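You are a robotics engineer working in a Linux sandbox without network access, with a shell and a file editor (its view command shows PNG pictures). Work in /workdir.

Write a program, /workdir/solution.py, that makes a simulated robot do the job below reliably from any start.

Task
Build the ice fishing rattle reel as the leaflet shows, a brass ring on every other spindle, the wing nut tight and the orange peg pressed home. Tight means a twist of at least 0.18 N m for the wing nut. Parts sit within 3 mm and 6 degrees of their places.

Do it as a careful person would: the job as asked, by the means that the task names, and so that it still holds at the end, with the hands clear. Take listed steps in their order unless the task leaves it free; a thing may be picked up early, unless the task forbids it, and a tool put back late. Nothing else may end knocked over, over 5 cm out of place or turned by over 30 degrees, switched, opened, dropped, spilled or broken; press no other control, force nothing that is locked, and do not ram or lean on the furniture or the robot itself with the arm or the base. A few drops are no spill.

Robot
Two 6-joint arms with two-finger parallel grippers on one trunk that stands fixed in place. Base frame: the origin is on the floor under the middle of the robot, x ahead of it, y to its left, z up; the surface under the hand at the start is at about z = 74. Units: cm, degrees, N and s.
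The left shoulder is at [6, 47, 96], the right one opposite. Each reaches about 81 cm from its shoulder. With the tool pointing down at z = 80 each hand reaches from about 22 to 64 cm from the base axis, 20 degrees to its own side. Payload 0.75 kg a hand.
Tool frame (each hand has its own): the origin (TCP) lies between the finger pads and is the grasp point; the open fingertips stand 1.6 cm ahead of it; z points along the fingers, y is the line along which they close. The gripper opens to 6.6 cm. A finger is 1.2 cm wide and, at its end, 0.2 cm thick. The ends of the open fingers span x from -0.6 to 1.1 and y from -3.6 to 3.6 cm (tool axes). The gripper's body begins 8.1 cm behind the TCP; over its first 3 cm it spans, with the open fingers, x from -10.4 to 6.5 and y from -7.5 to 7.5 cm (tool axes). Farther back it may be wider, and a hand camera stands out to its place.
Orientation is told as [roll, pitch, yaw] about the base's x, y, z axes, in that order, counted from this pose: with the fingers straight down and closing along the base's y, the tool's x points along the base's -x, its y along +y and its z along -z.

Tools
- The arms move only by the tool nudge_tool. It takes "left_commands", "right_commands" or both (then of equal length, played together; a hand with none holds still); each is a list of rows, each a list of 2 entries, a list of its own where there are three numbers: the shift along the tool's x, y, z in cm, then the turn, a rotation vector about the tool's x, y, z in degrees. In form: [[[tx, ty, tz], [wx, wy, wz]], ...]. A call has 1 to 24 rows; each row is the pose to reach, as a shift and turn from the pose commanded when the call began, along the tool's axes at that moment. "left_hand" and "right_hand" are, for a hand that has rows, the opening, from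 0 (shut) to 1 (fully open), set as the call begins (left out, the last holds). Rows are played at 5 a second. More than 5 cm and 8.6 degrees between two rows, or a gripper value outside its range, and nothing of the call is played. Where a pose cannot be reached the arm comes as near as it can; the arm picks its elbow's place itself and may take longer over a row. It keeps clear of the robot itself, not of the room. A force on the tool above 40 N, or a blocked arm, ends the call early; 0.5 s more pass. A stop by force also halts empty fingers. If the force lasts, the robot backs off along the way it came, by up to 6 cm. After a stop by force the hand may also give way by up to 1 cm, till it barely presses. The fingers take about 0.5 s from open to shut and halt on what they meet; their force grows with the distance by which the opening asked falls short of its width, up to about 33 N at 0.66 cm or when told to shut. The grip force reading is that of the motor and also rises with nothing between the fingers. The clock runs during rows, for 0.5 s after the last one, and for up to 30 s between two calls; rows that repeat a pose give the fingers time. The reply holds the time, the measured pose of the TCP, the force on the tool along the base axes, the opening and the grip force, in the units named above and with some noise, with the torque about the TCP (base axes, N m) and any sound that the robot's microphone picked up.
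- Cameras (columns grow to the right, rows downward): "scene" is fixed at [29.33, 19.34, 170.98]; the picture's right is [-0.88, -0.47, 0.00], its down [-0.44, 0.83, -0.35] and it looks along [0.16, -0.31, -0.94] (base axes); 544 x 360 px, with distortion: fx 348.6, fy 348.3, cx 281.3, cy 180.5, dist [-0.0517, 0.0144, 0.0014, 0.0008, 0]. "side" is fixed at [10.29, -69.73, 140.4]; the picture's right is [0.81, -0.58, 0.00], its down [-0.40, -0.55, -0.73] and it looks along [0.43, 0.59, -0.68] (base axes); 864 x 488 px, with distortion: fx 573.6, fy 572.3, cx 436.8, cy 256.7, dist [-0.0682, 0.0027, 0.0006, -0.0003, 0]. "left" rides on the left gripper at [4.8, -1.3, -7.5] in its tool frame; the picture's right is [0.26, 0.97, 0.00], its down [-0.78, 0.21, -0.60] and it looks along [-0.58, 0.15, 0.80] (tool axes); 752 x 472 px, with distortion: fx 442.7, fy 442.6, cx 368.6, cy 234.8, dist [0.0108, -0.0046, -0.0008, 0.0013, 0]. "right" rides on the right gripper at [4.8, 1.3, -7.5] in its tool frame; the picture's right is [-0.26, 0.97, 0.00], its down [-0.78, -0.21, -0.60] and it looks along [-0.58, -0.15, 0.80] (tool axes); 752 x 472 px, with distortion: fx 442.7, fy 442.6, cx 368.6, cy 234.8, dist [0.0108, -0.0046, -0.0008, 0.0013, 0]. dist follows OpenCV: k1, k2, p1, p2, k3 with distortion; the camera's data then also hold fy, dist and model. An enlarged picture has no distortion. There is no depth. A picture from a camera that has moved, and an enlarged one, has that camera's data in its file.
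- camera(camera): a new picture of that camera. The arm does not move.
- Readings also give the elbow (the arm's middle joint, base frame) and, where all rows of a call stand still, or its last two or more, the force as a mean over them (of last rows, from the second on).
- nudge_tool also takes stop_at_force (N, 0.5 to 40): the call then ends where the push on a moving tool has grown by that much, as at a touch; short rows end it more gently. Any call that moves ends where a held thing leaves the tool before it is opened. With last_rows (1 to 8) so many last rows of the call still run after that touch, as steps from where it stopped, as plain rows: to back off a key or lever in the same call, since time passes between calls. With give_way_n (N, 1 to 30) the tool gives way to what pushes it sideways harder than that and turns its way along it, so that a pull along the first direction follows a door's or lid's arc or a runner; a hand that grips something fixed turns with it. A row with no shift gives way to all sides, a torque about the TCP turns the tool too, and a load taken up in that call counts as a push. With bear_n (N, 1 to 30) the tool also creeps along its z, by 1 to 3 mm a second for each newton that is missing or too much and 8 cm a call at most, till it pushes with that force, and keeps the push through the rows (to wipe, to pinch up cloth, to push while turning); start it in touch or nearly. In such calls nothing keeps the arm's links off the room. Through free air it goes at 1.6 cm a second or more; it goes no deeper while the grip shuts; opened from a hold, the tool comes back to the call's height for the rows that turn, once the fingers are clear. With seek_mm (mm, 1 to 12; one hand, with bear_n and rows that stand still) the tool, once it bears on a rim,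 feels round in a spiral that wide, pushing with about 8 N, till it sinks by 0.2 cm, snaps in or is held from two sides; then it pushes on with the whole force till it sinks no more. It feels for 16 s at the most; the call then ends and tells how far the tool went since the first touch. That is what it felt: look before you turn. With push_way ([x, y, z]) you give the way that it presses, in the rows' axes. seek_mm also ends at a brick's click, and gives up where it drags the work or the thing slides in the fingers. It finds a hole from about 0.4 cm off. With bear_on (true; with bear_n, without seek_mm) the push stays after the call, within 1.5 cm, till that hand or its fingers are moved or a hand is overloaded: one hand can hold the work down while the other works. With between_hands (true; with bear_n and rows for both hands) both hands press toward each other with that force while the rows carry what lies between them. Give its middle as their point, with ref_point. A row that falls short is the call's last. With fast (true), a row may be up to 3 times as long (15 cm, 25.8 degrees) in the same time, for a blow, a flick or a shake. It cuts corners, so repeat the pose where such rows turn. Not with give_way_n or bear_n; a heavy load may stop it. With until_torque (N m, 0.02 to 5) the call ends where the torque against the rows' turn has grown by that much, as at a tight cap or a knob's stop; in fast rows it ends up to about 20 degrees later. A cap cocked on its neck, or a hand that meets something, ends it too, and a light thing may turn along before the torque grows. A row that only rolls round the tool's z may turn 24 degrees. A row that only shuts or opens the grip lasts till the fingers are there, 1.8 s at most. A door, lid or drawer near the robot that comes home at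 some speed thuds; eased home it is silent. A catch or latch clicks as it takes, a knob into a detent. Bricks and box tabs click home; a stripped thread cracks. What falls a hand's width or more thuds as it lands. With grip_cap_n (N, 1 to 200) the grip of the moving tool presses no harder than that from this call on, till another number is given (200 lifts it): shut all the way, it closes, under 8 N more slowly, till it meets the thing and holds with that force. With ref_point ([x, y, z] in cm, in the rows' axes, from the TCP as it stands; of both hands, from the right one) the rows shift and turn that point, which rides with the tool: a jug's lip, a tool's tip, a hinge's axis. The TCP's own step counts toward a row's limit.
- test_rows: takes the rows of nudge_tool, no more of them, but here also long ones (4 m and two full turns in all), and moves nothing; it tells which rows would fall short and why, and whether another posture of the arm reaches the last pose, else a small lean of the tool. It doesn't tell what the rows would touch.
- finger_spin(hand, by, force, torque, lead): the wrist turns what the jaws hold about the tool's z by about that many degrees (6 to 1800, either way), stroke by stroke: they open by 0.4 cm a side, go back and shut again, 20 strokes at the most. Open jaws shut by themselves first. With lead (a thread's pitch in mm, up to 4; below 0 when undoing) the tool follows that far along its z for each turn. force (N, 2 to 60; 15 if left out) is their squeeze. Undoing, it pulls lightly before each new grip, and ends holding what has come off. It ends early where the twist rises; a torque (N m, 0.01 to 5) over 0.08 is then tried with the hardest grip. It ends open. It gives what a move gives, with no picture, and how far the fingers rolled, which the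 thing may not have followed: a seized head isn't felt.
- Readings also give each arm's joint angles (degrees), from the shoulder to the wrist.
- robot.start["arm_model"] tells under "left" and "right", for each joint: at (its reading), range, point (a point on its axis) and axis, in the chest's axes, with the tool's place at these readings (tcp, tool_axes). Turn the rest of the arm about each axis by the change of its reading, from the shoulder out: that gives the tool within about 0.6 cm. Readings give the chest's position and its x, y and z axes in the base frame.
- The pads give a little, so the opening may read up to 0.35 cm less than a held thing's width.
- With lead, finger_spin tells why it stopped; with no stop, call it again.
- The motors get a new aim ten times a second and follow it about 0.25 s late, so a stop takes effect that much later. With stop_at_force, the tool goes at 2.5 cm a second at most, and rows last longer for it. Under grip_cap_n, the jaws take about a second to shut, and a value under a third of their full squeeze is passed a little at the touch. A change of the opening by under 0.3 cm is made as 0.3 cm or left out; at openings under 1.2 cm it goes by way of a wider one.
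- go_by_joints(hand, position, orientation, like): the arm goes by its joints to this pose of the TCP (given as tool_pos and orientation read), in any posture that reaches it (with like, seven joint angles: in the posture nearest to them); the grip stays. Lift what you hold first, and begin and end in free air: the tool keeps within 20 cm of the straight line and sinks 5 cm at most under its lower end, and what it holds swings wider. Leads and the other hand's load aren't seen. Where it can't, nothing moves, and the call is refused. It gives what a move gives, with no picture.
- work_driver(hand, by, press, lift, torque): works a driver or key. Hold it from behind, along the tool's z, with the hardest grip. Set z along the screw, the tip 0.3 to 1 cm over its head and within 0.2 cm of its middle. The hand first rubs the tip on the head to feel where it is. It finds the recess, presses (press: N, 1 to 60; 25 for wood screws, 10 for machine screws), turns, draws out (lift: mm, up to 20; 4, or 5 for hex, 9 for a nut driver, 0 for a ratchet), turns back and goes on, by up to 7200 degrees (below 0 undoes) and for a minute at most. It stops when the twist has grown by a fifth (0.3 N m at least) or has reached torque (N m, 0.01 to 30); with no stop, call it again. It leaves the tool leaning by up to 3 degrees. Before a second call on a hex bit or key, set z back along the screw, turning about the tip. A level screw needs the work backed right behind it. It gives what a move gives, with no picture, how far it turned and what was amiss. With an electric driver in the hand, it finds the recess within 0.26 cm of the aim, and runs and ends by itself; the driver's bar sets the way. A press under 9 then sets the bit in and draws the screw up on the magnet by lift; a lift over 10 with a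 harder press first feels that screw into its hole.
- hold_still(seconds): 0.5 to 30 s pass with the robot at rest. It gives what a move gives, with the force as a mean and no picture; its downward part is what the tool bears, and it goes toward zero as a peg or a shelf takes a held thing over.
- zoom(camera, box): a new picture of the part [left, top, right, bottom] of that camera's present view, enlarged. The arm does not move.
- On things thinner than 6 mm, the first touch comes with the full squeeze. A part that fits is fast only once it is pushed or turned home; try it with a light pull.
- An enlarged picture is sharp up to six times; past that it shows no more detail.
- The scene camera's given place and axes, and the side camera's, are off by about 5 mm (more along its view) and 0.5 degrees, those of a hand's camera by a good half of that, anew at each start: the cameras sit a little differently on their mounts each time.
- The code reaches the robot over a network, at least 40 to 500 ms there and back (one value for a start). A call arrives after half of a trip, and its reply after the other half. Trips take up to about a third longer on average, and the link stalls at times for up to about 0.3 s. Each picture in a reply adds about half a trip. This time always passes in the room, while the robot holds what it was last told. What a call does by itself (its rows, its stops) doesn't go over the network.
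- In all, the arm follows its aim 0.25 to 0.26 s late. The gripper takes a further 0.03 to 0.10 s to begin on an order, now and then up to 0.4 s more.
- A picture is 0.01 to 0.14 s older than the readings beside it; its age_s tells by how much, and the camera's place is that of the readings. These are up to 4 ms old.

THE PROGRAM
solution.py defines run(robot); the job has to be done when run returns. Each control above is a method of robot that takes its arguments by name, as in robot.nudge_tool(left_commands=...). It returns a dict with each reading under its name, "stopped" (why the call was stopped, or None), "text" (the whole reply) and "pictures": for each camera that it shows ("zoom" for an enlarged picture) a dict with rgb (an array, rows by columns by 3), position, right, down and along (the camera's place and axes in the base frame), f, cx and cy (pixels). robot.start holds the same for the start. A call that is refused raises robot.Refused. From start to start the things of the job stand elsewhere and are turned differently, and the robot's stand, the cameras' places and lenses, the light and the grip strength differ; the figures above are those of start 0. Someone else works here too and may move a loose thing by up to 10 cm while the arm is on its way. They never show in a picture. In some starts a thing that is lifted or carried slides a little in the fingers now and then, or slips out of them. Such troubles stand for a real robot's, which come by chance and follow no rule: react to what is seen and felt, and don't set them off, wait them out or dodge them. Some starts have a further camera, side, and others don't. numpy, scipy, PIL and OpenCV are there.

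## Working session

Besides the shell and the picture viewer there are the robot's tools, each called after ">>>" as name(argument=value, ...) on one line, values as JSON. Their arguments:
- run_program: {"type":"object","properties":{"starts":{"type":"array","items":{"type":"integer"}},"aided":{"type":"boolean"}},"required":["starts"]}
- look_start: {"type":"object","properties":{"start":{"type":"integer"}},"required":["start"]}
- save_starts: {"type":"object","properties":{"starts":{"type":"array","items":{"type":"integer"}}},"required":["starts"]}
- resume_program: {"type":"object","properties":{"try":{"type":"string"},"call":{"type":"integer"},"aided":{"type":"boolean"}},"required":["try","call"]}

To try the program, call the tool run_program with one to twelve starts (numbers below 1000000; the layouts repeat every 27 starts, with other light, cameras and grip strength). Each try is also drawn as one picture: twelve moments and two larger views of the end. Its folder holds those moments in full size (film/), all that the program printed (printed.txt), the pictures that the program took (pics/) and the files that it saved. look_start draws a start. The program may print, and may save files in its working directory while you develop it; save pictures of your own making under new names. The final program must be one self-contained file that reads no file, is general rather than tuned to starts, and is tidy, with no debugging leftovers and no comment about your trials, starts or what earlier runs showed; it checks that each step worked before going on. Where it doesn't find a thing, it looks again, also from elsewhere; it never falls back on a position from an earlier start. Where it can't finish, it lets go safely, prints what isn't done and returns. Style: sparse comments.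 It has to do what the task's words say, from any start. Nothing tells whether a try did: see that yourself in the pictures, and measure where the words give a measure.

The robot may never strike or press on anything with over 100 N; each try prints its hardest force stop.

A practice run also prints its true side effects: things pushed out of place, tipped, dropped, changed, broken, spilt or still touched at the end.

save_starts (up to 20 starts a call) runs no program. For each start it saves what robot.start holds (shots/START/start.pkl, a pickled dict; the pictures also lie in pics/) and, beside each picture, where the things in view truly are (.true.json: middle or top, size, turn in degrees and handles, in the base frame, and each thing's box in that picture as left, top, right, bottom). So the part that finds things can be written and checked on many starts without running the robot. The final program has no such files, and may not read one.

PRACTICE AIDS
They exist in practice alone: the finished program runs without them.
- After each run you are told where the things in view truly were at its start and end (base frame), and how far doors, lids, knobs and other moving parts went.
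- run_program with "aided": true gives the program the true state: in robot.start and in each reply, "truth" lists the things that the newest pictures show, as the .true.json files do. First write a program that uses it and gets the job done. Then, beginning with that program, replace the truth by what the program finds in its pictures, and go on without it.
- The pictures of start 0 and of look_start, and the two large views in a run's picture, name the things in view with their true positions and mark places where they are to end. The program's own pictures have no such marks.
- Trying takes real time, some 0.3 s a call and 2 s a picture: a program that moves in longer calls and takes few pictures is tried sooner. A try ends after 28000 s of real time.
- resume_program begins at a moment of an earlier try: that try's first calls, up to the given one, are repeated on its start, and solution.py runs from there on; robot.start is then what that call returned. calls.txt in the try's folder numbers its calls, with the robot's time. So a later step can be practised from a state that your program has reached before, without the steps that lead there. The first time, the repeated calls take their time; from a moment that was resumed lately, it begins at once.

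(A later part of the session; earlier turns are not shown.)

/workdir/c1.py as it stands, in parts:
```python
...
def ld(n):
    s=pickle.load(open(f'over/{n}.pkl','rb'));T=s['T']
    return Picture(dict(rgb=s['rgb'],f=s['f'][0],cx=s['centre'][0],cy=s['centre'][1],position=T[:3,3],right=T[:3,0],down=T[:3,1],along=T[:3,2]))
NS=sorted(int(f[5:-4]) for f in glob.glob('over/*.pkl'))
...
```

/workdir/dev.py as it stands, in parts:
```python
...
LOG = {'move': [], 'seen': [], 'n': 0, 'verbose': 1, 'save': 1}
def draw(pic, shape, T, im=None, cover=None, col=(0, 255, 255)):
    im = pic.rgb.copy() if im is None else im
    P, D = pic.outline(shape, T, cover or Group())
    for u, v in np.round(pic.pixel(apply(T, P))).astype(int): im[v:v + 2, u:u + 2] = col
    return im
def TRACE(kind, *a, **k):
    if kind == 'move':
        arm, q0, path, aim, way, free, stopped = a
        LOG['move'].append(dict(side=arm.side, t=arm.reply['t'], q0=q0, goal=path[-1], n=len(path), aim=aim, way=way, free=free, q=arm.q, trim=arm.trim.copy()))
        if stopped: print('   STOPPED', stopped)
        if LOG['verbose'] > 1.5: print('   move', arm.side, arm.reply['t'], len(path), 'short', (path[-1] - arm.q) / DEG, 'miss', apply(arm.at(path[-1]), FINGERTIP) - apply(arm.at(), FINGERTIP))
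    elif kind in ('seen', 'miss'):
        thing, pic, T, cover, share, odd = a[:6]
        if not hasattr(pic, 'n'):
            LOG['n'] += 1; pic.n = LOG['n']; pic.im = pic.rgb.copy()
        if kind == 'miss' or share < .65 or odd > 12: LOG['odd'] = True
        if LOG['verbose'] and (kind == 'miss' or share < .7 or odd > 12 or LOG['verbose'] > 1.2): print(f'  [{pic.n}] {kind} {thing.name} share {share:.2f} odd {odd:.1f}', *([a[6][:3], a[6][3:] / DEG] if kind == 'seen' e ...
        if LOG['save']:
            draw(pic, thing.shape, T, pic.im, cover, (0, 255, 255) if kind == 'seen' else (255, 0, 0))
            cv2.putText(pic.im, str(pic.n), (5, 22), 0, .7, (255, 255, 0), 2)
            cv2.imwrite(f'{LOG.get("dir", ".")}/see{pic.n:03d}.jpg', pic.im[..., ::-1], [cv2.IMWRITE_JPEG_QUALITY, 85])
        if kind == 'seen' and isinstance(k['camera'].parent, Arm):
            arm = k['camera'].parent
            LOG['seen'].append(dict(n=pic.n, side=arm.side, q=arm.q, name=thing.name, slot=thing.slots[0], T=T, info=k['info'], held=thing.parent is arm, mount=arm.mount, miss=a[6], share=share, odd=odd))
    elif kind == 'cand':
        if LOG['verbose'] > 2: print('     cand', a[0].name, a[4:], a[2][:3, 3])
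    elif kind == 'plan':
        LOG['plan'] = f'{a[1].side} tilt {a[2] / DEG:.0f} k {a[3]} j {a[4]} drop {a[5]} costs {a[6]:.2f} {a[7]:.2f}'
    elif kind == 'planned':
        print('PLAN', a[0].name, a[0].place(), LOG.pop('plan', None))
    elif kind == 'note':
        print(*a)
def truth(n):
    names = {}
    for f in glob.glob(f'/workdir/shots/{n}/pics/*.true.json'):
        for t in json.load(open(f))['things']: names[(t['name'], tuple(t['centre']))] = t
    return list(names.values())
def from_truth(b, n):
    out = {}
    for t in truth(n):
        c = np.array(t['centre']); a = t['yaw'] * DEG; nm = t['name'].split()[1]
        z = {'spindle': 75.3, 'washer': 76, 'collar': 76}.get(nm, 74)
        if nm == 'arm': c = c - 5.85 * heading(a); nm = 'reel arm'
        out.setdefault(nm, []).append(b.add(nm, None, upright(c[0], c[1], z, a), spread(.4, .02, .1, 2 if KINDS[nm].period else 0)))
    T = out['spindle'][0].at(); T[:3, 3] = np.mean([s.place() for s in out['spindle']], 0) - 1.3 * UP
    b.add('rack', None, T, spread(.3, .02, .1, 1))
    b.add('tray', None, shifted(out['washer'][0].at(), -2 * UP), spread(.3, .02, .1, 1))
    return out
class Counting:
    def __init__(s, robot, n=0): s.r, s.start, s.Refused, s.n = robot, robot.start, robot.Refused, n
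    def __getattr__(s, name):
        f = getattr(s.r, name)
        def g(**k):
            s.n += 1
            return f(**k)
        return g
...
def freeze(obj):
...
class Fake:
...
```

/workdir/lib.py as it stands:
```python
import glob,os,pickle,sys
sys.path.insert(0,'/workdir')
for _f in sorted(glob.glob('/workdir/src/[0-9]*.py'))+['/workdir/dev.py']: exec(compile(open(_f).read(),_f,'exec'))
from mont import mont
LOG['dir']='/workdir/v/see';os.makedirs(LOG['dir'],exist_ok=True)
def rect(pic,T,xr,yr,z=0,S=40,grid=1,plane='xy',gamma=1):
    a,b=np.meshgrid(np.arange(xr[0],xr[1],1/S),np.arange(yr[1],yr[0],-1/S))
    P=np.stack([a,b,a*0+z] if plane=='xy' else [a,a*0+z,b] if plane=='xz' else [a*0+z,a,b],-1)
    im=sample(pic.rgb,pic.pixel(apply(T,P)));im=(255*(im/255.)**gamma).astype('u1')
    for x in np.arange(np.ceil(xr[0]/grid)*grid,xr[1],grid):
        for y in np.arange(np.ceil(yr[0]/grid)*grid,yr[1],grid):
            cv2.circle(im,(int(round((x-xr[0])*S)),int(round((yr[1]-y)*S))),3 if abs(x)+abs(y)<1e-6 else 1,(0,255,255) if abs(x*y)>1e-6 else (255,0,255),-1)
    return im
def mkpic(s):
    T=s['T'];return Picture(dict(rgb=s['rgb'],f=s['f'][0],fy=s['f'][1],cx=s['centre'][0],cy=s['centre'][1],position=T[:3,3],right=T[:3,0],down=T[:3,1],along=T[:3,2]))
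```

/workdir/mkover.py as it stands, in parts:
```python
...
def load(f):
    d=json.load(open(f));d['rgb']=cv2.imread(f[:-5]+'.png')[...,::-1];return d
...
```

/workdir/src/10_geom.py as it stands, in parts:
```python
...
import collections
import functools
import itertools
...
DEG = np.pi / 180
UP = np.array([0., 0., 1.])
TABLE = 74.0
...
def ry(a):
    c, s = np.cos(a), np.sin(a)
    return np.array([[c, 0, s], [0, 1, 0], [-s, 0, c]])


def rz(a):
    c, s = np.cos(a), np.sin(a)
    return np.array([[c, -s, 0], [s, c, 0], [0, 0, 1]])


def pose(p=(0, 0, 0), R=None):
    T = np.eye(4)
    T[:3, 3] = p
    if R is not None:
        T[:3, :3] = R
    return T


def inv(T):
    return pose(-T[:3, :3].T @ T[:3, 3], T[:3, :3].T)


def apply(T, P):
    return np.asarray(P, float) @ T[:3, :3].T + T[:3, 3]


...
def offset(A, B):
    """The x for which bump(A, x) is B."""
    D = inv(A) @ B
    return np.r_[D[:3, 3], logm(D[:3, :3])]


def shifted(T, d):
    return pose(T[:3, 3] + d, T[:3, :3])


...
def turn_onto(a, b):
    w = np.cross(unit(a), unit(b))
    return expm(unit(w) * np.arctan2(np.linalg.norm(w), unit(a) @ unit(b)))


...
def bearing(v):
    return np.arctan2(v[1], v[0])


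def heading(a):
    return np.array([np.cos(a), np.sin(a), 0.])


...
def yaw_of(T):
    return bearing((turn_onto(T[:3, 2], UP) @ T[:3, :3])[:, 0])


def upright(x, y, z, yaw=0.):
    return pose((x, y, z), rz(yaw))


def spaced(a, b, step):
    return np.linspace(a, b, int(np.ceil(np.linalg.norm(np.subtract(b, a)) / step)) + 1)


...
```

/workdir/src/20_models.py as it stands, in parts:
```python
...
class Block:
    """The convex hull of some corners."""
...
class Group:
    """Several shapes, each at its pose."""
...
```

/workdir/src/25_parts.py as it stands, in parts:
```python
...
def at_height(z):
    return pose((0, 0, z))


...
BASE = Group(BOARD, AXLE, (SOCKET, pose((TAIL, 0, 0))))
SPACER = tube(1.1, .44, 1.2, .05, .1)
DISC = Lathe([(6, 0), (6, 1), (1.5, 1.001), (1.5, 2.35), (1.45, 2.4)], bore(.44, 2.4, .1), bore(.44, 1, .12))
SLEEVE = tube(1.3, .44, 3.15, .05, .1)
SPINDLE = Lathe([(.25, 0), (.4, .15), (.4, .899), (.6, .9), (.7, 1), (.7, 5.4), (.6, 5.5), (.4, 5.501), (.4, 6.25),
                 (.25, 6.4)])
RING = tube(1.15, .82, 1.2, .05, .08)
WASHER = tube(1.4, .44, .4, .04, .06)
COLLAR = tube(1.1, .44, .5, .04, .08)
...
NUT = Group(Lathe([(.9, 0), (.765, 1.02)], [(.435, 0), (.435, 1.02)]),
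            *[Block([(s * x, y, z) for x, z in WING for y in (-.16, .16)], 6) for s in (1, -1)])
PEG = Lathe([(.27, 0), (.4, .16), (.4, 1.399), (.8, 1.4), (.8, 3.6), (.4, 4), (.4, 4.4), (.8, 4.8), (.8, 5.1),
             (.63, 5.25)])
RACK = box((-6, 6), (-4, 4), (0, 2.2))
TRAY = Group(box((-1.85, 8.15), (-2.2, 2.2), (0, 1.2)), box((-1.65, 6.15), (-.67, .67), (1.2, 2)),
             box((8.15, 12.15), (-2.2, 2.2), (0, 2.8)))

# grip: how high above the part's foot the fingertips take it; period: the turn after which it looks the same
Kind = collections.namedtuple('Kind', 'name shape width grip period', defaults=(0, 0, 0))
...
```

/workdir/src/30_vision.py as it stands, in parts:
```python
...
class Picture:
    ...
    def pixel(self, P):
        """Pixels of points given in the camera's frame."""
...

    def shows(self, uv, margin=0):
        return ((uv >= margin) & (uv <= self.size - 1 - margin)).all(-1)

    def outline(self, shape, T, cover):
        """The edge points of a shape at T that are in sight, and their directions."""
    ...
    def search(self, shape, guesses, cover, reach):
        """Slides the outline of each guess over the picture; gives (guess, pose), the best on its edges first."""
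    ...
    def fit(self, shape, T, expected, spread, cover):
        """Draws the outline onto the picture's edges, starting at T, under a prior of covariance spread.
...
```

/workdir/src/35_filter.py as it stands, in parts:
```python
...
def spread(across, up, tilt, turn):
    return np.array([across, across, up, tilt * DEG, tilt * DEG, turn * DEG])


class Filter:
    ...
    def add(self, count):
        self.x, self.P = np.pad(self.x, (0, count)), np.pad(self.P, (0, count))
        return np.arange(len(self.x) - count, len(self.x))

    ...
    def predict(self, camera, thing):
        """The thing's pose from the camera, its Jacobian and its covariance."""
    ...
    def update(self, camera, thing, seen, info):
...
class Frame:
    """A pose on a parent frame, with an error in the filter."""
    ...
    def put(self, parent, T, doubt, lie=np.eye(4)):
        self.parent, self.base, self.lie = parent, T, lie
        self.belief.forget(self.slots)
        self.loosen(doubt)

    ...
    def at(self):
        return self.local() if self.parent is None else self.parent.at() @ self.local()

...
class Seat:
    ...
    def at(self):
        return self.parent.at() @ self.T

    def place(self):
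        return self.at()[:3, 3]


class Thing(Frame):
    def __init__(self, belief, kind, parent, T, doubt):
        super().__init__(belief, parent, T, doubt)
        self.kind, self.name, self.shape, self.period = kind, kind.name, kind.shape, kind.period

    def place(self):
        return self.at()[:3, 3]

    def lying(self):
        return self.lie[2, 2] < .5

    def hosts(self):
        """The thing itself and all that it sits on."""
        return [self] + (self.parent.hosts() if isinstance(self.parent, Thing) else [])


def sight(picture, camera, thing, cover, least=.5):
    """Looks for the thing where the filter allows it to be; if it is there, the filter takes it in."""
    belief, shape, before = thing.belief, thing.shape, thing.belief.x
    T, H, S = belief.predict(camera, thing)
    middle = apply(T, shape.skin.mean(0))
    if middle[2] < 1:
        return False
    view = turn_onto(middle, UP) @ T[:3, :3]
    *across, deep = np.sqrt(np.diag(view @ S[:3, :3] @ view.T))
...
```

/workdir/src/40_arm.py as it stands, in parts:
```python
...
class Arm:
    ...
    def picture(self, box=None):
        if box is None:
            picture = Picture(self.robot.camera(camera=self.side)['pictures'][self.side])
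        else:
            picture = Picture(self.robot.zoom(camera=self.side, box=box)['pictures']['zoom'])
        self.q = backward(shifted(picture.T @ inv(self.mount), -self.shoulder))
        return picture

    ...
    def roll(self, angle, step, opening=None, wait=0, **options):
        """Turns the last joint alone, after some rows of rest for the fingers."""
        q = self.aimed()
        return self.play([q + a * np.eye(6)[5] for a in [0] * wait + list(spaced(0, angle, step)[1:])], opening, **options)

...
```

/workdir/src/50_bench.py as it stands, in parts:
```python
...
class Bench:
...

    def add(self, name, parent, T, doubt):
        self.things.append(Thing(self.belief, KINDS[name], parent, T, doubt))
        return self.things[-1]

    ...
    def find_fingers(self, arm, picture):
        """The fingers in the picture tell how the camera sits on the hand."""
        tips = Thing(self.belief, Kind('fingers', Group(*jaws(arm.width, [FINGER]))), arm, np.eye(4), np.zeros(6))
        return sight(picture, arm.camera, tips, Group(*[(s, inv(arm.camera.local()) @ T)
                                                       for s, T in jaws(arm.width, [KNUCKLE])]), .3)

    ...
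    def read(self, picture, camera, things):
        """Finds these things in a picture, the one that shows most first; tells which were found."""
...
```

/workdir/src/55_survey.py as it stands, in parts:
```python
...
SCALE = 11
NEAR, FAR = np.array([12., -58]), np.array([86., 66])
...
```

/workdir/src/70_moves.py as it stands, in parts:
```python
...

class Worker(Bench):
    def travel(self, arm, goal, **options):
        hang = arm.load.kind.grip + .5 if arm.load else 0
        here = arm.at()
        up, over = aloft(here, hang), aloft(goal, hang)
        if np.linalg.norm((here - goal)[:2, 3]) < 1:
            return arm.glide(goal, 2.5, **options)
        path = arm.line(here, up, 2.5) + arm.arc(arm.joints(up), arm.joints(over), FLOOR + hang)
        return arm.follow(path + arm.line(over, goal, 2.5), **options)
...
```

```bash
cd /workdir && python - <<'E'
s=open('src/35_filter.py').read()
i=s.index('def sight(')
s=s[:i]+'''def match(picture, camera, thing, shape, cover):
    """Looks for the shape where the filter allows the thing to be; gives a score and what the filter would take in."""
    belief, before = thing.belief, thing.belief.x
    T, H, S = belief.predict(camera, thing)
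    middle = apply(T, shape.skin.mean(0))
    if middle[2] < 1:
        return 0., None
    view = turn_onto(middle, UP) @ T[:3, :3]
    *across, deep = np.sqrt(np.diag(view @ S[:3, :3] @ view.T))
    size, distance = np.ptp(shape.skin, axis=0).max() / 2, np.linalg.norm(middle)
    spin = np.r_[0, 0, 0, thing.lie[2, :3]]
    turn_doubt = min(2.5 * np.sqrt(spin @ S @ spin), np.pi if thing.lying() else thing.period / 2)
    turns = spaced(-turn_doubt, turn_doubt, .4 / size) if turn_doubt * size > .2 else [0.]
    scale_doubt = 2 * deep / distance
    scales = spaced(1 - scale_doubt, 1 + scale_doubt, .2 / size) if scale_doubt * size > .25 else [1.]
    guesses = []
    for a in turns:
        belief.x = before + a * belief.P @ H.T @ spin / (spin @ S @ spin)
        G = inv(camera.at()) @ thing.at()
        guesses += [(belief.x, a * a / (spin @ S @ spin), shifted(G, (k - 1) * middle)) for k in scales]
    reach = (3.5 * max(across) + .15) * picture.f[0] / distance
    best = 0., None
    for k, start in picture.search(shape, [guess[2] for guess in guesses], cover, reach)[:4]:
        belief.x, odd, _ = guesses[k]
        T, _, S = belief.predict(camera, thing)
        seen, info, share = picture.fit(shape, start, T, S, cover)
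        miss = offset(T, seen)
        odd += miss @ np.linalg.solve(S, miss)
        TRACE('cand', thing, picture, seen, cover, share, odd, miss)
        if share - .005 * odd > best[0]:
            best = share - .005 * odd, (belief.x, seen, info)
    belief.x = before
    return best


def sight(picture, camera, thing, cover, least=.5, shape=None):
    """Tells whether the thing is where the filter allows it to be; if so, the filter takes it in."""
    score, found = match(picture, camera, thing, shape or thing.shape, cover)
    TRACE('sight', thing, picture, camera, cover, score > least, found, shape or thing.shape)
    if score > least:
        thing.belief.x, seen, info = found
        thing.belief.update(camera, thing, seen, info)
    return score > least


'''
s=s.replace("""    def hosts(self):""","""    def lost(self):
        return self.place()[2] < TABLE / 2

    def hosts(self):""")
open('src/35_filter.py','w').write(s)

s=open('src/30_vision.py').read()
s=s.replace("""    def shows(self""","""    def crop(self, middle, radius):
        part = copy.copy(self)
        low, high = (np.clip(middle + s * radius, 0, self.size).astype(int) for s in (-1, 1))
        part.rgb, part.tone = (image[low[1]:high[1], low[0]:high[0]].copy() for image in (self.rgb, self.tone))
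        part.size, part.centre = high - low, self.centre - low
        return part

    def shows(self""")
open('src/30_vision.py','w').write(s)
s=open('src/10_geom.py').read()
s=s.replace("import functools","import copy\nimport functools")
open('src/10_geom.py','w').write(s)

s=open('src/25_parts.py').read()
i=s.index("# grip: how high")
s=s[:i]+'''RACK_SEATS = [pose((x, y, 1.3)) for x in (-4, 0, 4) for y in (-2.2, 2.2)]
TRAY_SEATS = {'washer': pose((0, 0, 2)), 'collar': pose((4.5, 0, 2))}
LEAFLET = Block([(x, y, z) for y in (-21.5, 21.5) for x, z in ((0, 0), (15, 28), (22, 28), (22, 0))])


def on_side(shape):
    return at_height(shape.radius) @ pose(R=ry(np.pi / 2)) @ at_height(-shape.high / 2)


STANDING = np.eye(4)
# grip: how high above the part's foot the fingertips take it; period: the turn after which it looks the same;
# lies: the ways in which it can rest on the bench
Kind = collections.namedtuple('Kind', 'name shape colour width grip period lies', defaults=('', 0, 0, 0, [STANDING]))
KINDS = {k.name: k for k in (
    Kind('reel arm', BASE, 'tan', .8, 6.5, 2 * np.pi),
    Kind('disc', DISC, 'tan', 3, 1.15, np.pi / 3),
    Kind('rack', RACK, 'tan', period=np.pi),
    Kind('tray', TRAY, 'tan', period=2 * np.pi),
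    Kind('peg', PEG, 'red', 1.6, 2.4, lies=[on_side(PEG)]),
    Kind('spindle', SPINDLE, 'green', 1.4, 3.5, lies=[on_side(SPINDLE), STANDING]),
    Kind('sleeve', SLEEVE, 'black', 2.6, 1.2, lies=[STANDING, on_side(SLEEVE)]),
    Kind('spacer', SPACER, 'white', 2.2, .1),
    Kind('ring', RING, 'tan', 2.3, .1),
    Kind('washer', WASHER, 'red', 2.8, -.55),
    Kind('collar', COLLAR, 'grey', 2.2, -.55),
    Kind('wing nut', NUT, 'grey', 3.9, .15, np.pi))}


'''
open('src/25_parts.py','w').write(s)

s=open('src/55_survey.py').read()
s+='''def colours(picture):
    """For each colour, from 0 to 1, how much each pixel stands out from the bench in that way."""
    def ramp(v, low, high):
        return np.clip((v - low) / (high - low), 0, 1)
    level = np.log(cv2.GaussianBlur(picture.rgb, (0, 0), .8).astype('f4') + 6)
    ground = cv2.medianBlur(cv2.resize(picture.rgb, None, fx=1 / 8, fy=1 / 8, interpolation=cv2.INTER_AREA), 31)
    light = (level - np.log(cv2.resize(ground, level.shape[1::-1]).astype('f4') + 6)).mean(2)
    r, g, b = cv2.split(level - np.median(level[picture.rgb.any(2)], axis=0))
    plain = 1 - ramp(r - b, .12, .3)
    return {'tan': 1 - plain, 'red': ramp(r - g, .3, .55), 'green': ramp(g - r, .08, .25),
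            'white': plain * ramp(light, .1, .25), 'black': plain * ramp(-light, .15, .35),
            'grey': plain * ramp(np.abs(light), .08, .25)}


def on_bench(picture, uv, height=0.):
    """The points at this height that show in these pixels of the view from above."""
    depth = picture.T[2, 3] - TABLE - height
    return apply(picture.T, np.insert((np.asarray(uv) - picture.centre) / picture.f, 2, 1, axis=-1) * depth)


def find_leaflet(picture):
    """The pose of the middle of the leaflet's foot."""
    blue = cv2.blur(picture.rgb[..., 2], (3, 3))
    far = blue[:len(blue) // 3]
    paper = blue > (np.percentile(far, 95) + np.median(blue[blue > 0])) / 2
    paper = cv2.morphologyEx(paper.astype('u1'), cv2.MORPH_CLOSE, np.ones((7, 7)))
    paper = cv2.morphologyEx(paper, cv2.MORPH_OPEN, np.ones((5, 5)))
    outlines = cv2.findContours(paper, cv2.RETR_EXTERNAL, cv2.CHAIN_APPROX_SIMPLE)[0]
    hull = cv2.convexHull(max(outlines, key=lambda c: cv2.contourArea(c) * (c[:, 0, 1].min() < len(far))))
    corners = on_bench(picture, cv2.approxPolyDP(hull, .8 * SCALE, True)[:, 0])
    a, b = max(zip(corners, np.roll(corners, -1, axis=0)), key=lambda side: side[0][1] - side[1][1] if False else side[1][1] - side[0][1])
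    return upright(*(a + b)[:2] / 2, TABLE, bearing(b - a) - np.pi / 2)


def likely_places(picture, stain, shape, period, count):
    """The poses on the bench at which the shape's footprint is most filled and least surrounded by its colour."""
    low = shape.skin[shape.skin[:, 2] < 3.3]
    size, height = np.linalg.norm(low[:, :2], axis=1).max(), low[:, 2].max() * .7
    step = 1 if size < 2.5 else 2 if size < 5 else 4
    stain = cv2.resize(stain, None, fx=1 / step, fy=1 / step, interpolation=cv2.INTER_AREA)
    r, rim = int((size + 1.2) * SCALE / step), int(.9 * SCALE / step)
    turns = spaced(0, period, min(1.2 / size, .4))[:-1] if period else [0.]
    scores = []
    for a in turns:
        inner = np.zeros((2 * r + 1, 2 * r + 1), 'f4')
        cv2.fillConvexPoly(inner, cv2.convexHull(np.round(r - (low @ rz(a).T)[:, 1::-1] * SCALE / step).astype('i4')), 1)
        outer = cv2.dilate(inner, cv2.getStructuringElement(cv2.MORPH_ELLIPSE, (2 * rim + 1,) * 2)) - inner
        scores.append(cv2.filter2D(stain, -1, inner / inner.sum() - outer / outer.sum()))
    score, ways, places = np.max(scores, 0), np.argmax(scores, 0), []
    while len(places) < count and score.max() > .15:
        v, u = np.unravel_index(score.argmax(), score.shape)
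        x, y, _ = on_bench(picture, (np.array([u, v]) + .5) * step - .5, height)
        places.append((score[v, u], upright(x, y, TABLE, turns[ways[v, u]])))
        cv2.circle(score, (int(u), int(v)), max(r // 3, rim + 3), 0, -1)
    return places


class Surveyor(Bench):
    def __init__(self, robot):
        super().__init__(robot)
        self.scene = None
        counts = {'disc': 2, 'ring': 3, 'spindle': 6}
        self.parts = {name: [self.add(name) for _ in range(counts.get(name, 1))] for name in KINDS}
        self.base, self.rack, self.tray = (self.parts[name][0] for name in ('reel arm', 'rack', 'tray'))
        for spindle, T in zip(self.parts['spindle'], RACK_SEATS):
            spindle.put(self.rack, T, spread(.1, .02, 1.5, 0))
        for name, T in TRAY_SEATS.items():
            self.parts[name][0].put(self.tray, T, spread(.15, .02, .1, 0))

    def whole(self, thing):
        """The shape of a thing with all that sits on it."""
        return Group(*[(t.shape, inv(thing.at()) @ t.at()) for t in self.things if thing in t.hosts()])

    def glance(self, picture, thing):
        """The arguments for finding a thing, with all on it, in the view from above."""
        shape, back = self.whole(thing), inv(self.scene.at())
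        uv = picture.pixel(apply(back @ thing.at(), shape.skin))
        near = [t for t in self.things if thing not in t.hosts() and np.linalg.norm(t.place() - thing.place()) < 25]
        cover = Group(*[(t.shape, back @ t.at()) for t in near])
        return dict(picture=picture.crop((uv.min(0) + uv.max(0)) / 2, np.ptp(uv, axis=0) / 2 + 5 * SCALE),
                    camera=self.scene, thing=thing, shape=shape, cover=cover)

    def locate(self, picture, stains, thing):
        """Looks for a lost thing all over the bench, save where other things are."""
        free = np.ones(picture.size[::-1], 'f4')
        taken = [(t.shape.skin, t.at()) for t in self.things if not t.lost()] + [(LEAFLET.corners, self.leaflet)]
        for skin, T in taken:
            uv = picture.pixel(apply(inv(self.scene.at()) @ T, skin))
            cv2.fillConvexPoly(free, cv2.convexHull(uv.astype('i4')), 0)
        stain = stains[thing.kind.colour] * cv2.erode(free, np.ones((7, 7)))
        best, shift = (.6, np.eye(4), STANDING), self.scene.at() @ inv(picture.T)
        for lie in thing.kind.lies:
            period = thing.period if lie is STANDING else 2 * np.pi
            doubt = spread(.8, .02, .1, (30 if period < 2 else 9) if period else 0)
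            for filled, T in likely_places(picture, stain, Group((self.whole(thing), lie)), period, 5):
                T = upright(*apply(shift, T[:3, 3])[:2], TABLE, yaw_of(T))
                thing.put(None, T, doubt, lie)
                if free[tuple(picture.pixel(apply(inv(self.scene.at()), T[:3, 3])).astype(int).clip(0, picture.size - 1)[::-1])]:
                    score = match(**self.glance(picture, thing))[0] + .3 * filled
                    TRACE('note', '    ', thing.name, T[:2, 3], round(filled, 2), round(score, 2), level=1.5)
                    best = max(best, (score, T, lie, doubt), key=lambda b: b[0])
        if len(best) > 3:
            thing.put(None, best[1], best[3], best[2])
            if sight(**self.glance(picture, thing), least=.4):
                return
        thing.lose()

    def take_stock(self, picture):
        """Finds all loose things in a view from above: first where they were, else anywhere."""
        if self.scene is None:
            self.scene = Frame(self.belief, None, picture.T, spread(.5, 1, .5, .5))
            self.leaflet = find_leaflet(picture)
        loose, stains = [t for t in self.things if t.parent is None], colours(picture)
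        for thing in loose:
            if not thing.lost() and not sight(**self.glance(picture, thing), least=.55):
                thing.lose()
        for thing in loose:
            if thing.lost():
                self.locate(picture, stains, thing)


'''
s=s.replace("key=lambda side: side[0][1] - side[1][1] if False else side[1][1] - side[0][1]","key=lambda side: side[1][1] - side[0][1]")
open('src/55_survey.py','w').write(s)
s=open('src/35_filter.py').read()
s=s.replace("""    def lost(self):""","""    def lose(self):
        self.put(None, np.eye(4), np.zeros(6))

    def lost(self):""").replace("""    def __init__(self, belief, kind, parent, T, doubt):
        super().__init__(belief, parent, T, doubt)""","""    def __init__(self, belief, kind, parent=None):
        super().__init__(belief, parent, np.eye(4), np.zeros(6))""")
open('src/35_filter.py','w').write(s)
s=open('src/50_bench.py').read()
s=s.replace("""    def add(self, name, parent, T, doubt):
        self.things.append(Thing(self.belief, KINDS[name], parent, T, doubt))""","""    def add(self, name):
        self.things.append(Thing(self.belief, KINDS[name]))""").replace(", arm, np.eye(4), np.zeros(6))",", arm)")
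open('src/50_bench.py','w').write(s)
s=open('src/70_moves.py').read()
s=s.replace("class Worker(Bench)","class Worker(Surveyor)")
open('src/70_moves.py','w').write(s)

s=open('dev.py').read()
i=s.index("    elif kind in ('seen', 'miss'):");j=s.index("    elif kind == 'plan':")
s=s[:i]+'''    elif kind == 'sight':
        thing, pic, camera, cover, ok, found, shape = a
        cands = LOG.pop('cands', [])
        share, odd, miss = next(((c[1], c[2], c[3]) for c in cands if found and c[0] is found[1]), (0, 0, np.zeros(6)))
        T = found[1] if ok else inv(camera.at()) @ thing.at()
        hand = isinstance(camera.parent, Arm)
        if hand and not hasattr(pic, 'n'):
            LOG['n'] += 1; pic.n = LOG['n']; pic.im = pic.rgb.copy()
        if not ok or share < .65 or odd > 12: LOG['odd'] = True
        if LOG['verbose'] and thing.name != 'fingers' and (not ok or share < .62 or odd > 15 or LOG['verbose'] > 1.2): print(f'  [{getattr(pic, "n", "-")}] {"seen" if ok else "MISS"} {thing.name} share {share:.2f} odd {odd:.1f}', *([miss[:3], miss[3:] / DEG] if ok else []))
        if LOG['save'] and hand:
            draw(pic, shape, T, pic.im, cover, (0, 255, 255) if ok else (255, 0, 0))
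            cv2.putText(pic.im, str(pic.n), (5, 22), 0, .7, (255, 255, 0), 2)
            cv2.imwrite(f'{LOG.get("dir", ".")}/see{pic.n:03d}.jpg', pic.im[..., ::-1], [cv2.IMWRITE_JPEG_QUALITY, 85])
        if ok and hand:
            arm = camera.parent
            LOG['seen'].append(dict(n=pic.n, side=arm.side, q=arm.q, name=thing.name, slot=thing.slots[0], T=T, info=found[2], held=thing.parent is arm, mount=arm.mount, miss=miss, share=share, odd=odd))
    elif kind == 'cand':
        LOG['cands'] = LOG.get('cands', [])[-8:] + [(a[2], a[4], a[5], a[6])]
        if LOG['verbose'] > 2: print('     cand', a[0].name, a[4:], a[2][:3, 3])
'''+s[j:]
s=s.replace("""    elif kind == 'note':
        print(*a)""","""    elif kind == 'note' and LOG['verbose'] >= k.get('level', 0):
        print(*a)""")
i=s.index("def from_truth");j=s.index("class Counting")
s=s[:i]+'''def draw_all(b, pic, name):
    im = pic.rgb.copy(); back = inv(b.scene.at())
    for t in b.things:
        if not t.lost():
            P, D = pic.outline(t.shape, back @ t.at(), Group())
            for u, v in np.round(pic.pixel(apply(back @ t.at(), P))).astype(int): im[v, u] = (0, 255, 255)
            if t.parent is None: cv2.putText(im, t.name, tuple((pic.pixel(apply(back, t.place())) + 12).astype(int).tolist()), 0, .7, (255, 255, 0), 2)
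    for u, v in np.round(pic.pixel(apply(back @ b.leaflet, LEAFLET.points))).astype(int):
        if u >= 0 and v >= 0: im[v:v + 3, u:u + 3] = (255, 0, 255)
    if name: cv2.imwrite(name, im[..., ::-1])
    return im
'''+s[j:]
open('dev.py','w').write(s)
E
cat > s2.py <<'E'
from c1 import *
LOG['save']=0
ims=[]
args=[int(a) for a in sys.argv[1:]]
if len(args)==1: LOG['verbose']=1.5
for n in args or NS:
    t0=time.time();pic=ld(n);b=Surveyor(Fake(pickle.load(open(f'shots/{n%27}/start.pkl','rb'))))
    b.take_stock(pic)
    err=[]
    for t in truth(n%27):
        nm=t['name'].split()[1];cc=np.array(t['centre']);a=t['yaw']*DEG
        if nm=='arm': cc=cc-5.85*heading(a);nm='reel arm'
        err.append(min(np.linalg.norm((p.place()-cc)[:2]) for p in b.parts[nm]))
    print(n,'lost',[t.name for t in b.things if t.lost()],'err %.1f'%max(err),'leaflet',b.leaflet[:2,3],round(yaw_of(b.leaflet)/DEG),'t %.0f'%(time.time()-t0),flush=True)
    im=draw_all(b,pic,f'v/over{n}.jpg');ims.append(cv2.resize(im,None,fx=.38,fy=.38,interpolation=cv2.INTER_AREA))
    open(f'over/b{n}.bin','wb').write(freeze(b))
while len(ims)%3: ims.append(ims[0]*0)
cv2.imwrite('v/a.jpg',np.vstack([np.hstack(ims[i:i+3]) for i in range(0,len(ims),3)])[...,::-1])
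E
python s2.py 282
```

```text
     reel arm [36.09 -5.9 ] 0.9 1.15
     reel arm [ 47.84 -23.35] 0.55 0.52
     reel arm [35.02  5.5 ] 0.54 0.52
     reel arm [46.77 25.1 ] 0.52 0.32
     reel arm [ 51.76 -27.63] 0.52 0.51
  [-] seen reel arm share 0.88 odd 0.2 [-0.23  0.17 -0.25] [ 0.08 -0.05 -0.12]
     disc [27.71 24.85] 0.89 1.08
     disc [47.76 25.58] 0.89 0.99
     disc [ 48.86 -24.19] 0.49 0.45
     disc [ 50.29 -26.69] 0.46 0.44
     disc [29.86 24.49] 0.42 0.92
  [-] seen disc share 0.81 odd 0.1 [ 0.17 -0.02 -0.03] [ 0.02 -0.02 -6.23]
     disc [47.7  25.55] 0.89 0.99
     disc [ 48.81 -24.21] 0.49 0.44
     disc [ 50.25 -26.72] 0.46 0.44
     disc [49.85 25.91] 0.42 0.84
     disc [45.55 25.9 ] 0.41 0.81
  [-] seen disc share 0.73 odd 0.3 [ 0.47  0.12 -0.  ] [ 0.02 -0.04  1.  ]
     rack [ 49.36 -25.3 ] 0.76 1.08
     rack [ 50.79 -28.15] 0.49 0.95
     rack [ 48.29 -22.8 ] 0.48 0.93
     rack [ 25.8  -20.67] 0.4 0.45
     rack [ 26.15 -18.17] 0.39 0.46
  [-] seen rack share 0.86 odd 0.4 [-0.4  -0.04  0.01] [-0.02  0.02 -0.08]
     tray [ 25.02 -24.55] 0.82 0.84
     tray [ 26.45 -14.55] 0.79 1.08
     tray [ 25.38 -20.26] 0.47 0.66
     tray [ 24.31 -28.83] 0.46 0.5
     tray [ 27.16 -10.26] 0.46 0.56
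  [-] seen tray share 0.84 odd 0.2 [ 0.08 -0.17 -0.05] [-0.01  0.02 -1.05]
     peg [ 37.6  -39.81] 0.7 0.81
     peg [ 37.78 -38.55] 0.55 0.94
     peg [ 37.6  -41.25] 0.39 0.68
     peg [ 37.6  -37.29] 0.37 0.87
     peg [ 38.86 -37.83] 0.25 0.73
  [-] seen peg share 0.78 odd 0.4 [-0.03  0.12  0.45] [ 2.84 -0.03  0.  ]
     sleeve [12.21 41.97] 0.58 0.46
     sleeve [47.59 13.68] 0.54 1.03
     sleeve [48.66 15.01] 0.49 1.01
     sleeve [78.23  9.6 ] 0.49 0.41
     sleeve [49.21 -2.53] 0.48 0.66
     sleeve [48.23 14.06] 0.7 0.72
     sleeve [49.04 14.78] 0.54 0.67
     sleeve [12.27 42.28] 0.53 0.74
     sleeve [55.43 62.52] 0.52 0.35
     sleeve [78.09  9.8 ] 0.51 0.61
  [-] seen sleeve share 0.87 odd 0.8 [0.75 0.21 0.01] [ 0.02 -0.02 -0.04]
     spacer [ 36.97 -19.09] 0.81 0.95
     spacer [25.42 46.38] 0.48 0.55
     spacer [26.32 47.01] 0.46 0.56
     spacer [27.22 47.64] 0.42 0.51
     spacer [24.43 45.84] 0.39 0.48
  [-] seen spacer share 0.71 odd 0.0 [ 0.04  0.   -0.01] [-0. -0.  0.]
     ring [ 46.84 -46.41] 0.62 0.99
     ring [49.76 -8.25] 0.6 1.02
     ring [ 28.15 -33.9 ] 0.6 1.1
     ring [ 46.39 -45.42] 0.27 0.88
     ring [ 47.29 -47.4 ] 0.23 0.87
  [-] seen ring share 0.93 odd 0.0 [ 0.04 -0.14 -0.02] [ 0.   -0.    0.01]
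     ring [ 46.83 -46.4 ] 0.62 0.99
     ring [49.76 -8.24] 0.6 1.02
     ring [ 46.38 -45.41] 0.27 0.88
     ring [ 47.28 -47.39] 0.23 0.87
     ring [50.57 -8.96] 0.16 0.88
  [-] seen ring share 0.84 odd 0.0 [ 0.05 -0.03 -0.02] [ 0. -0. -0.]
     ring [ 46.83 -46.39] 0.62 0.99
     ring [ 46.37 -45.4 ] 0.27 0.88
     ring [ 47.28 -47.38] 0.23 0.88
  [-] seen ring share 0.81 odd 0.1 [ 0.06 -0.19 -0.02] [0.01 0.   0.  ]
     wing nut [14.97 43.06] 0.59 0.56
     wing nut [12.01 41.98] 0.58 0.48
     wing nut [51.21 60.08] 0.56 0.55
     wing nut [ 17.25 -47.61] 0.56 0.7
     wing nut [13.08 42.34] 0.55 0.53
  [-] seen wing nut share 0.54 odd 2.9 [ 1.34 -0.37 -0.11] [-0.03 -0.05 -1.11]
282 lost [] err 1.1 leaflet [ 60.64 -12.36] -7 t 12
```

```bash
cd /workdir && cat > c2.py <<'E'
from c1 import *
for n in NS:
    pic=ld(n)
    g=np.linalg.norm(pic.tone[4:]-pic.tone[:-4],axis=2)[540:,300:1100]
    best=[]
    for s in np.arange(-.05,.051,.005):
        w=cv2.warpAffine(g,np.array([[1,0,0],[s,1,-400*s]]),g.shape[::-1])
        best.append(np.median(w,1))
    best=np.array(best);p=best.max(0);base=np.median(p[:60])
    pk=[i for i in range(3,len(p)-3) if p[i]==p[i-3:i+4].max() and p[i]>1.8*base]
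    print(n,round(base,1),[(round(86-(542+i)/11,1),round(float(p[i]),1),int(best[:,i].argmax())-10) for i in pk], 'minx',min(t['centre'][0]-t['size'][1]/2 for t in truth(n%27)))
E
python c2.py
```

```text
27 3.3 [(26.7, 93.3, 0), (19.8, 45.9, 1)] minx 31.8
28 4.9 [(19.8, 13.1, 0), (18.9, 41.7, 1)] minx 23.25
29 4.8 [(20.6, 57.1, -1), (19.5, 11.5, -10), (18.0, 40.6, -1)] minx 24.9
30 3.9 [(21.3, 17.5, 3), (19.6, 36.1, 2), (18.4, 33.1, 1), (16.6, 71.4, 2)] minx 21.7
31 1.5 [(20.7, 88.4, 0), (17.0, 21.8, 0)] minx 27.2
32 3.1 [(26.3, 43.6, 0), (25.4, 7.8, 7), (17.7, 85.6, 0)] minx 29.55
33 3.7 [(19.3, 33.3, -2), (18.3, 18.3, -9), (17.5, 19.3, -2), (16.5, 7.1, 10), (14.9, 129.5, -2)] minx 21.5
34 3.0 [(27.3, 8.1, 7), (24.8, 6.2, -1), (21.5, 6.6, 10), (19.7, 78.1, -2)] minx 21.4
35 4.5 [(20.7, 83.9, 0), (19.2, 10.6, 10), (17.5, 36.8, 0)] minx 24.7
36 5.0 [(21.0, 86.9, -2), (16.0, 102.2, -2), (12.7, 87.8, -1)] minx 24.2
37 2.3 [(19.8, 32.2, -2), (18.9, 5.1, 6), (18.2, 5.2, 10), (16.3, 77.5, -1)] minx 21.450000000000003
38 1.9 [(20.8, 101.0, 0), (19.5, 21.5, 8), (18.4, 46.6, 0)] minx 24.400000000000002
282 3.4 [(17.5, 29.1, 0), (16.9, 64.3, 0)] minx 22.3
283 2.1 [(21.3, 80.6, 0), (16.8, 105.8, 0), (15.8, 4.2, -8), (14.6, 115.2, 0)] minx 29.6
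```

```bash
cd /workdir && python - <<'E'
s=open('src/55_survey.py').read()
s=s.replace('''def likely_places(''','''def find_edge(picture):
    """How far ahead of the robot the bench begins."""
    slope = np.linalg.norm(picture.tone[4:] - picture.tone[:-4], axis=2)[:, 27 * SCALE:-24 * SCALE]
    slope = np.median(cv2.dilate(slope, np.ones((7, 1))), axis=1)
    x = FAR[0] - (np.arange(len(slope)) + 5) / SCALE
    return np.r_[x[(x < 34) & (slope > 9 + 1.3 * np.median(slope))], 16][0]


def likely_places(''')
s=s.replace("""            self.leaflet = find_leaflet(picture)
""","""            self.leaflet, self.edge = find_leaflet(picture), find_edge(picture)
""")
s=s.replace("""        free = np.ones(picture.size[::-1], 'f4')
""","""        free = picture.rgb.any(2).astype('f4')
        free[int((FAR[0] - self.edge) * SCALE):] = 0
""")
s=s.replace("inner / inner.sum() - outer / outer.sum()","inner / inner.sum() - 1.5 * outer / outer.sum()")
s=s.replace("""        stain = stains[thing.kind.colour] * cv2.erode(free, np.ones((7, 7)))
""","""        stain = stains[thing.kind.colour] * cv2.erode(free, np.ones((5, 5)))
""")
s=s.replace("""        cv2.circle(score, (int(u), int(v)), max(r // 3, rim + 3), 0, -1)""","""        cv2.circle(score, (int(u), int(v)), max(r // 3, int(2 * SCALE / step)), 0, -1)""")
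s=s.replace("(30 if period < 2 else 9)","(30 if period < 2 else 9 if thing.name != 'wing nut' else 20)")
open('src/55_survey.py','w').write(s)
E
sed -i "s/'t %.0f'/'edge %.1f'%b.edge,'t %.0f'/" s2.py; python s2.py 282 | grep -v "^     [rdtsp]"; python s2.py
```

```text
  [-] seen reel arm share 0.88 odd 0.2 [-0.23  0.17 -0.25] [ 0.08 -0.05 -0.12]
  [-] seen disc share 0.81 odd 0.1 [ 0.17 -0.02 -0.03] [ 0.02 -0.02 -6.23]
  [-] seen disc share 0.73 odd 0.3 [ 0.47  0.12 -0.  ] [ 0.02 -0.04  1.  ]
  [-] seen rack share 0.86 odd 0.4 [-0.4  -0.04  0.01] [-0.02  0.02 -0.08]
  [-] seen tray share 0.84 odd 0.2 [ 0.08 -0.17 -0.05] [-0.01  0.02 -1.05]
  [-] seen peg share 0.78 odd 2.5 [-0.11  0.29  1.32] [ 2.88 -0.08  0.01]
  [-] seen sleeve share 0.87 odd 0.8 [0.75 0.2  0.01] [ 0.02 -0.02 -0.04]
  [-] seen spacer share 0.71 odd 0.0 [ 0.03  0.01 -0.01] [-0. -0.  0.]
  [-] seen ring share 0.93 odd 0.0 [ 0.04 -0.12 -0.02] [ 0.   -0.    0.01]
  [-] seen ring share 0.84 odd 0.0 [ 0.04 -0.03 -0.02] [ 0. -0. -0.]
  [-] seen ring share 0.81 odd 0.0 [ 0.05 -0.15 -0.03] [ 0.01  0.   -0.  ]
     wing nut [ 26.61 -11.74] 0.45 0.72
     wing nut [48.93 16.38] 0.42 0.54
     wing nut [ 47.26 -18.09] 0.41 0.64
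     wing nut [ 51.84 -18.9 ] 0.4 0.72
     wing nut [36.27 11.7 ] 0.39 0.71
  [-] seen wing nut share 0.66 odd 10.2 [-1.27  2.    0.04] [ 0.01  0.04 -8.58]
282 lost [] err 1.4 leaflet [ 60.64 -12.36] -7 edge 19.0 t 11
27 lost [] err 0.3 leaflet [ 71.77 -12.68] -2 edge 27.0 t 11
  [-] seen wing nut share 0.59 odd 9.4 [ 2.14  0.52 -0.04] [  0.02  -0.06 -14.03]
28 lost [] err 0.6 leaflet [63.41 -0.41] 6 edge 19.6 t 11
29 lost [] err 1.1 leaflet [70.82  3.41] 2 edge 20.8 t 11
30 lost [] err 45.2 leaflet [65.    0.68] 0 edge 21.8 t 11
31 lost [] err 0.8 leaflet [69.5  10.14] 6 edge 21.0 t 13
  [-] seen sleeve share 0.61 odd 0.6 [-0.41 -0.5   0.01] [-0.01  0.01  0.01]
32 lost [] err 39.6 leaflet [74.   13.59] -7 edge 26.5 t 12
  [-] seen wing nut share 0.57 odd 7.2 [-1.03  0.81 -0.01] [ 0.02 -0.   33.63]
33 lost [] err 2.4 leaflet [63.   -3.59] -5 edge 21.5 t 12
34 lost [] err 2.2 leaflet [63.09 -3.05] -2 edge 20.0 t 11
35 lost [] err 1.2 leaflet [64.09 12.86] 1 edge 21.0 t 12
  [-] seen wing nut share 0.59 odd 6.3 [ 1.08 -0.74  0.01] [-0.01 -0.01  6.25]
36 lost ['ring'] err 53.4 leaflet [64.41  2.36] 6 edge 21.2 t 13
37 lost [] err 82.4 leaflet [67.36 18.82] -8 edge 20.1 t 12
  [-] seen disc share 0.53 odd 1.0 [0.75 0.02 0.02] [-0.01 -0.06  7.79]
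  [-] seen sleeve share 0.53 odd 6.7 [ 0.02  0.43 -0.18] [4.55 0.02 0.01]
38 lost [] err 1.0 leaflet [69.   31.05] 6 edge 21.1 t 12
282 lost [] err 1.4 leaflet [ 60.64 -12.36] -7 edge 19.0 t 12
  [-] seen wing nut share 0.56 odd 1.6 [-0.7   0.76  0.02] [ 0.02  0.02 -1.65]
283 lost [] err 46.6 leaflet [68.82 -4.64] 1 edge 21.5 t 13
```

View /workdir/v/a.jpg

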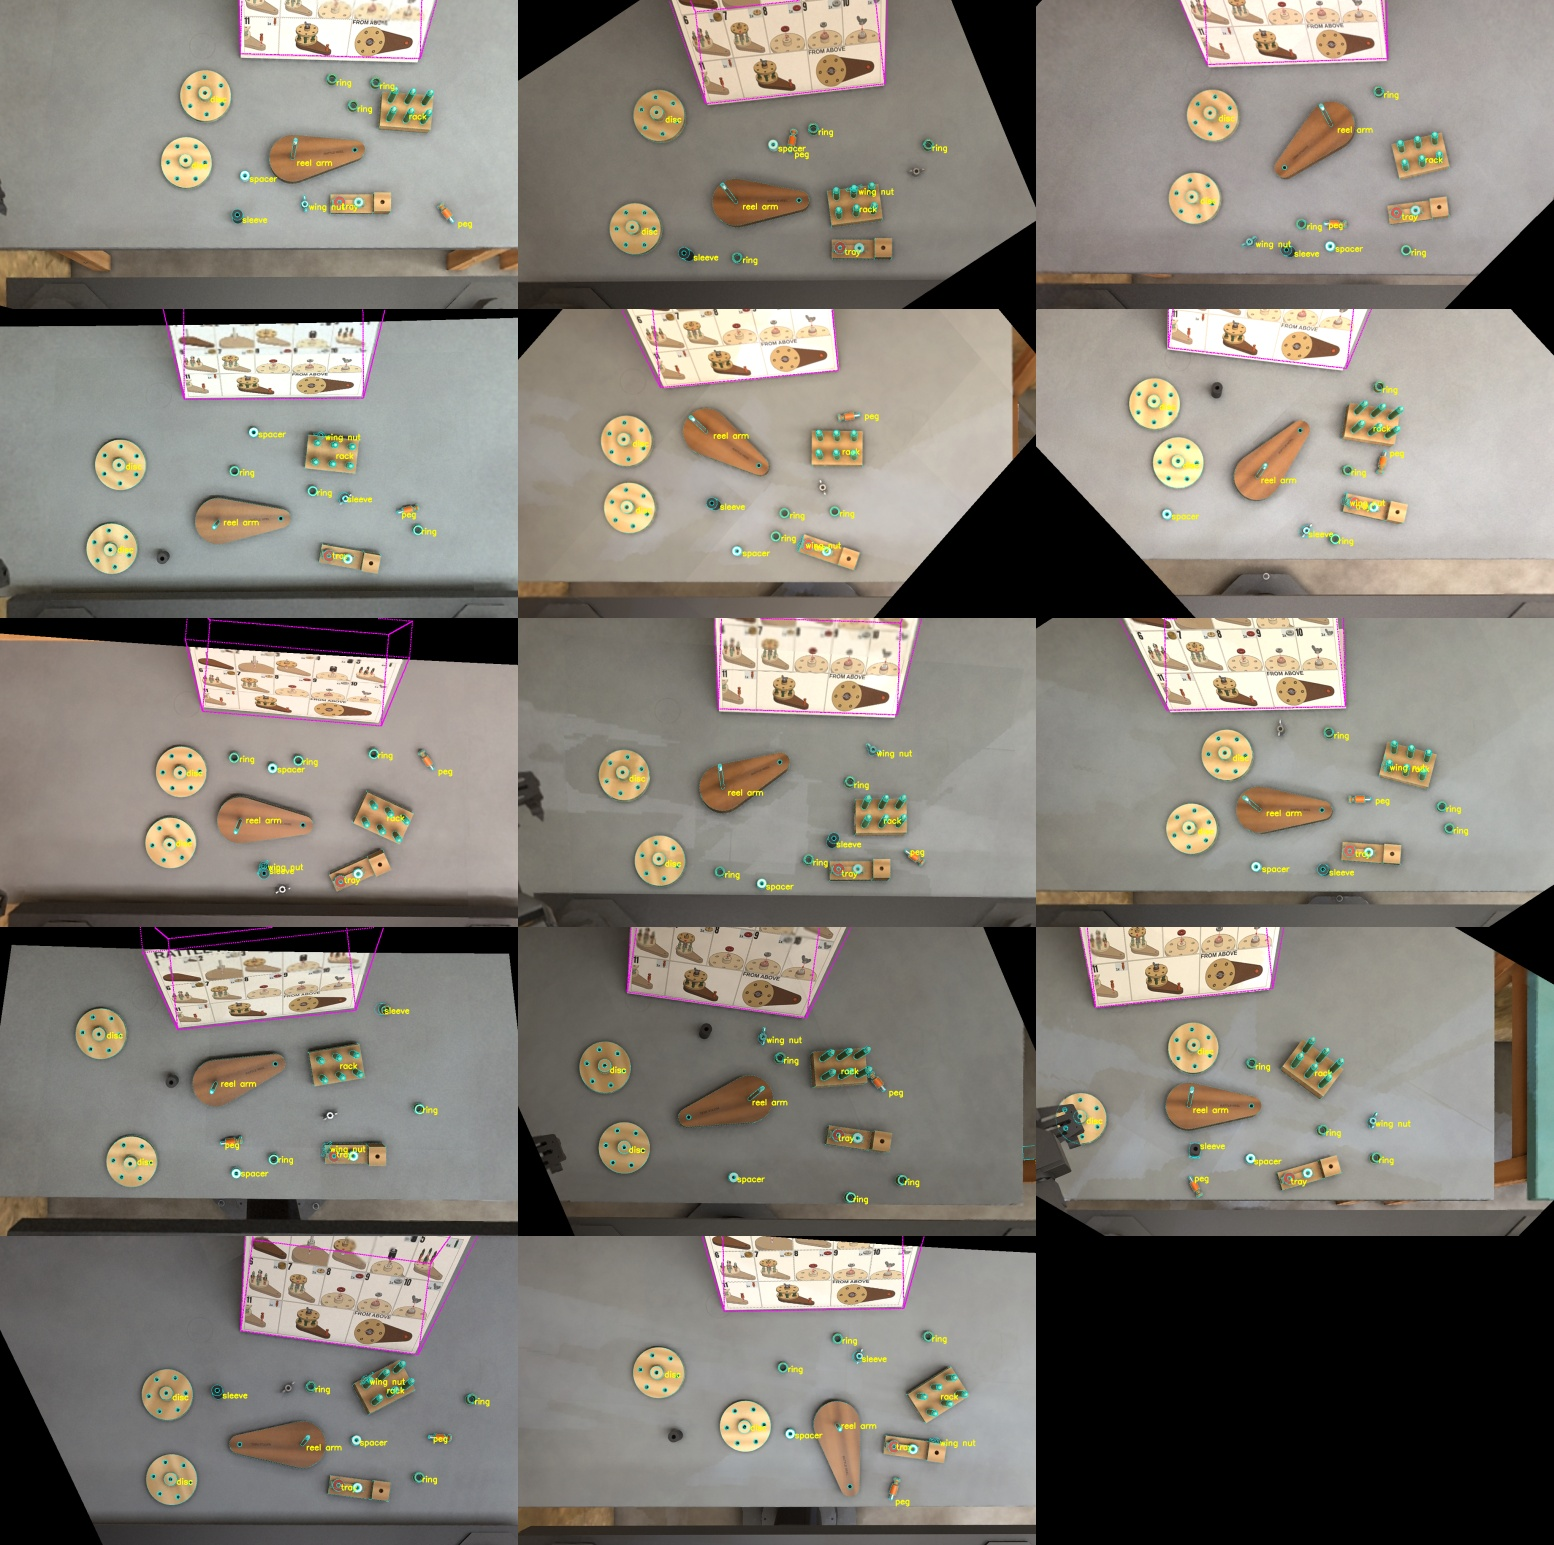

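```bash
cd /workdir && cat > c3.py <<'E'
from c1 import *
nuts={27:(305,204),28:(398,171),29:(213,242),30:(345,189),31:(305,178),32:(271,221),33:(282,271),34:(355,131),35:(244,111),36:(330,188),37:(246,110),38:(337,194),282:(288,152),283:(341,120)}
rows=[[] for _ in range(6)]
for n in NS:
    pic=ld(n);st=colours(pic)
    g=cv2.GaussianBlur(np.linalg.norm(np.dstack([cv2.Sobel(pic.tone,-1,1,0),cv2.Sobel(pic.tone,-1,0,1)]),axis=2)/8,(0,0),1.5)
    sl=[t for t in truth(n%27) if 'sleeve' in t['name']][0]
    for k,uv in enumerate((pic.pixel(apply(inv(pic.T),np.array(sl['centre']))),np.array(nuts[n])/.38)):
        u,v=uv.astype(int);c=lambda a:cv2.resize(a[v-36:v+36,u-36:u+36],(108,108))
        rows[3*k].append(c(pic.rgb))
        rows[3*k+1].append(np.dstack([c(st['black' if k==0 else 'grey'])*255]*3).astype('u1'))
        rows[3*k+2].append(np.dstack([c(g).clip(0,15)*17]*3).astype('u1'))
cv2.imwrite('v/a.jpg',np.vstack([np.hstack(r) for r in rows])[...,::-1])
E
python c3.py; python s2.py 30 | grep -i "sleeve"
```

```text
     sleeve [43.28 -8.18] 0.49 0.79
     sleeve [47.94 10.17] 0.44 0.77
     sleeve [ 41.4  -15.97] 0.43 0.84
     sleeve [ 34.05 -32.88] 0.43 0.66
     sleeve [57.07  5.69] 0.37 0.79
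     sleeve [27.47 26.99] 0.62 0.79
     sleeve [24.25 64.87] 0.52 0.82
     sleeve [ 41.37 -16.11] 0.51 0.65
     sleeve [43.25 -8.39] 0.36 0.6
     sleeve [ 34.   -33.07] 0.35 0.6
  [-] seen sleeve share 0.71 odd 0.1 [-0.3  -0.11  0.03] [ 0.    0.01 -0.02]
```

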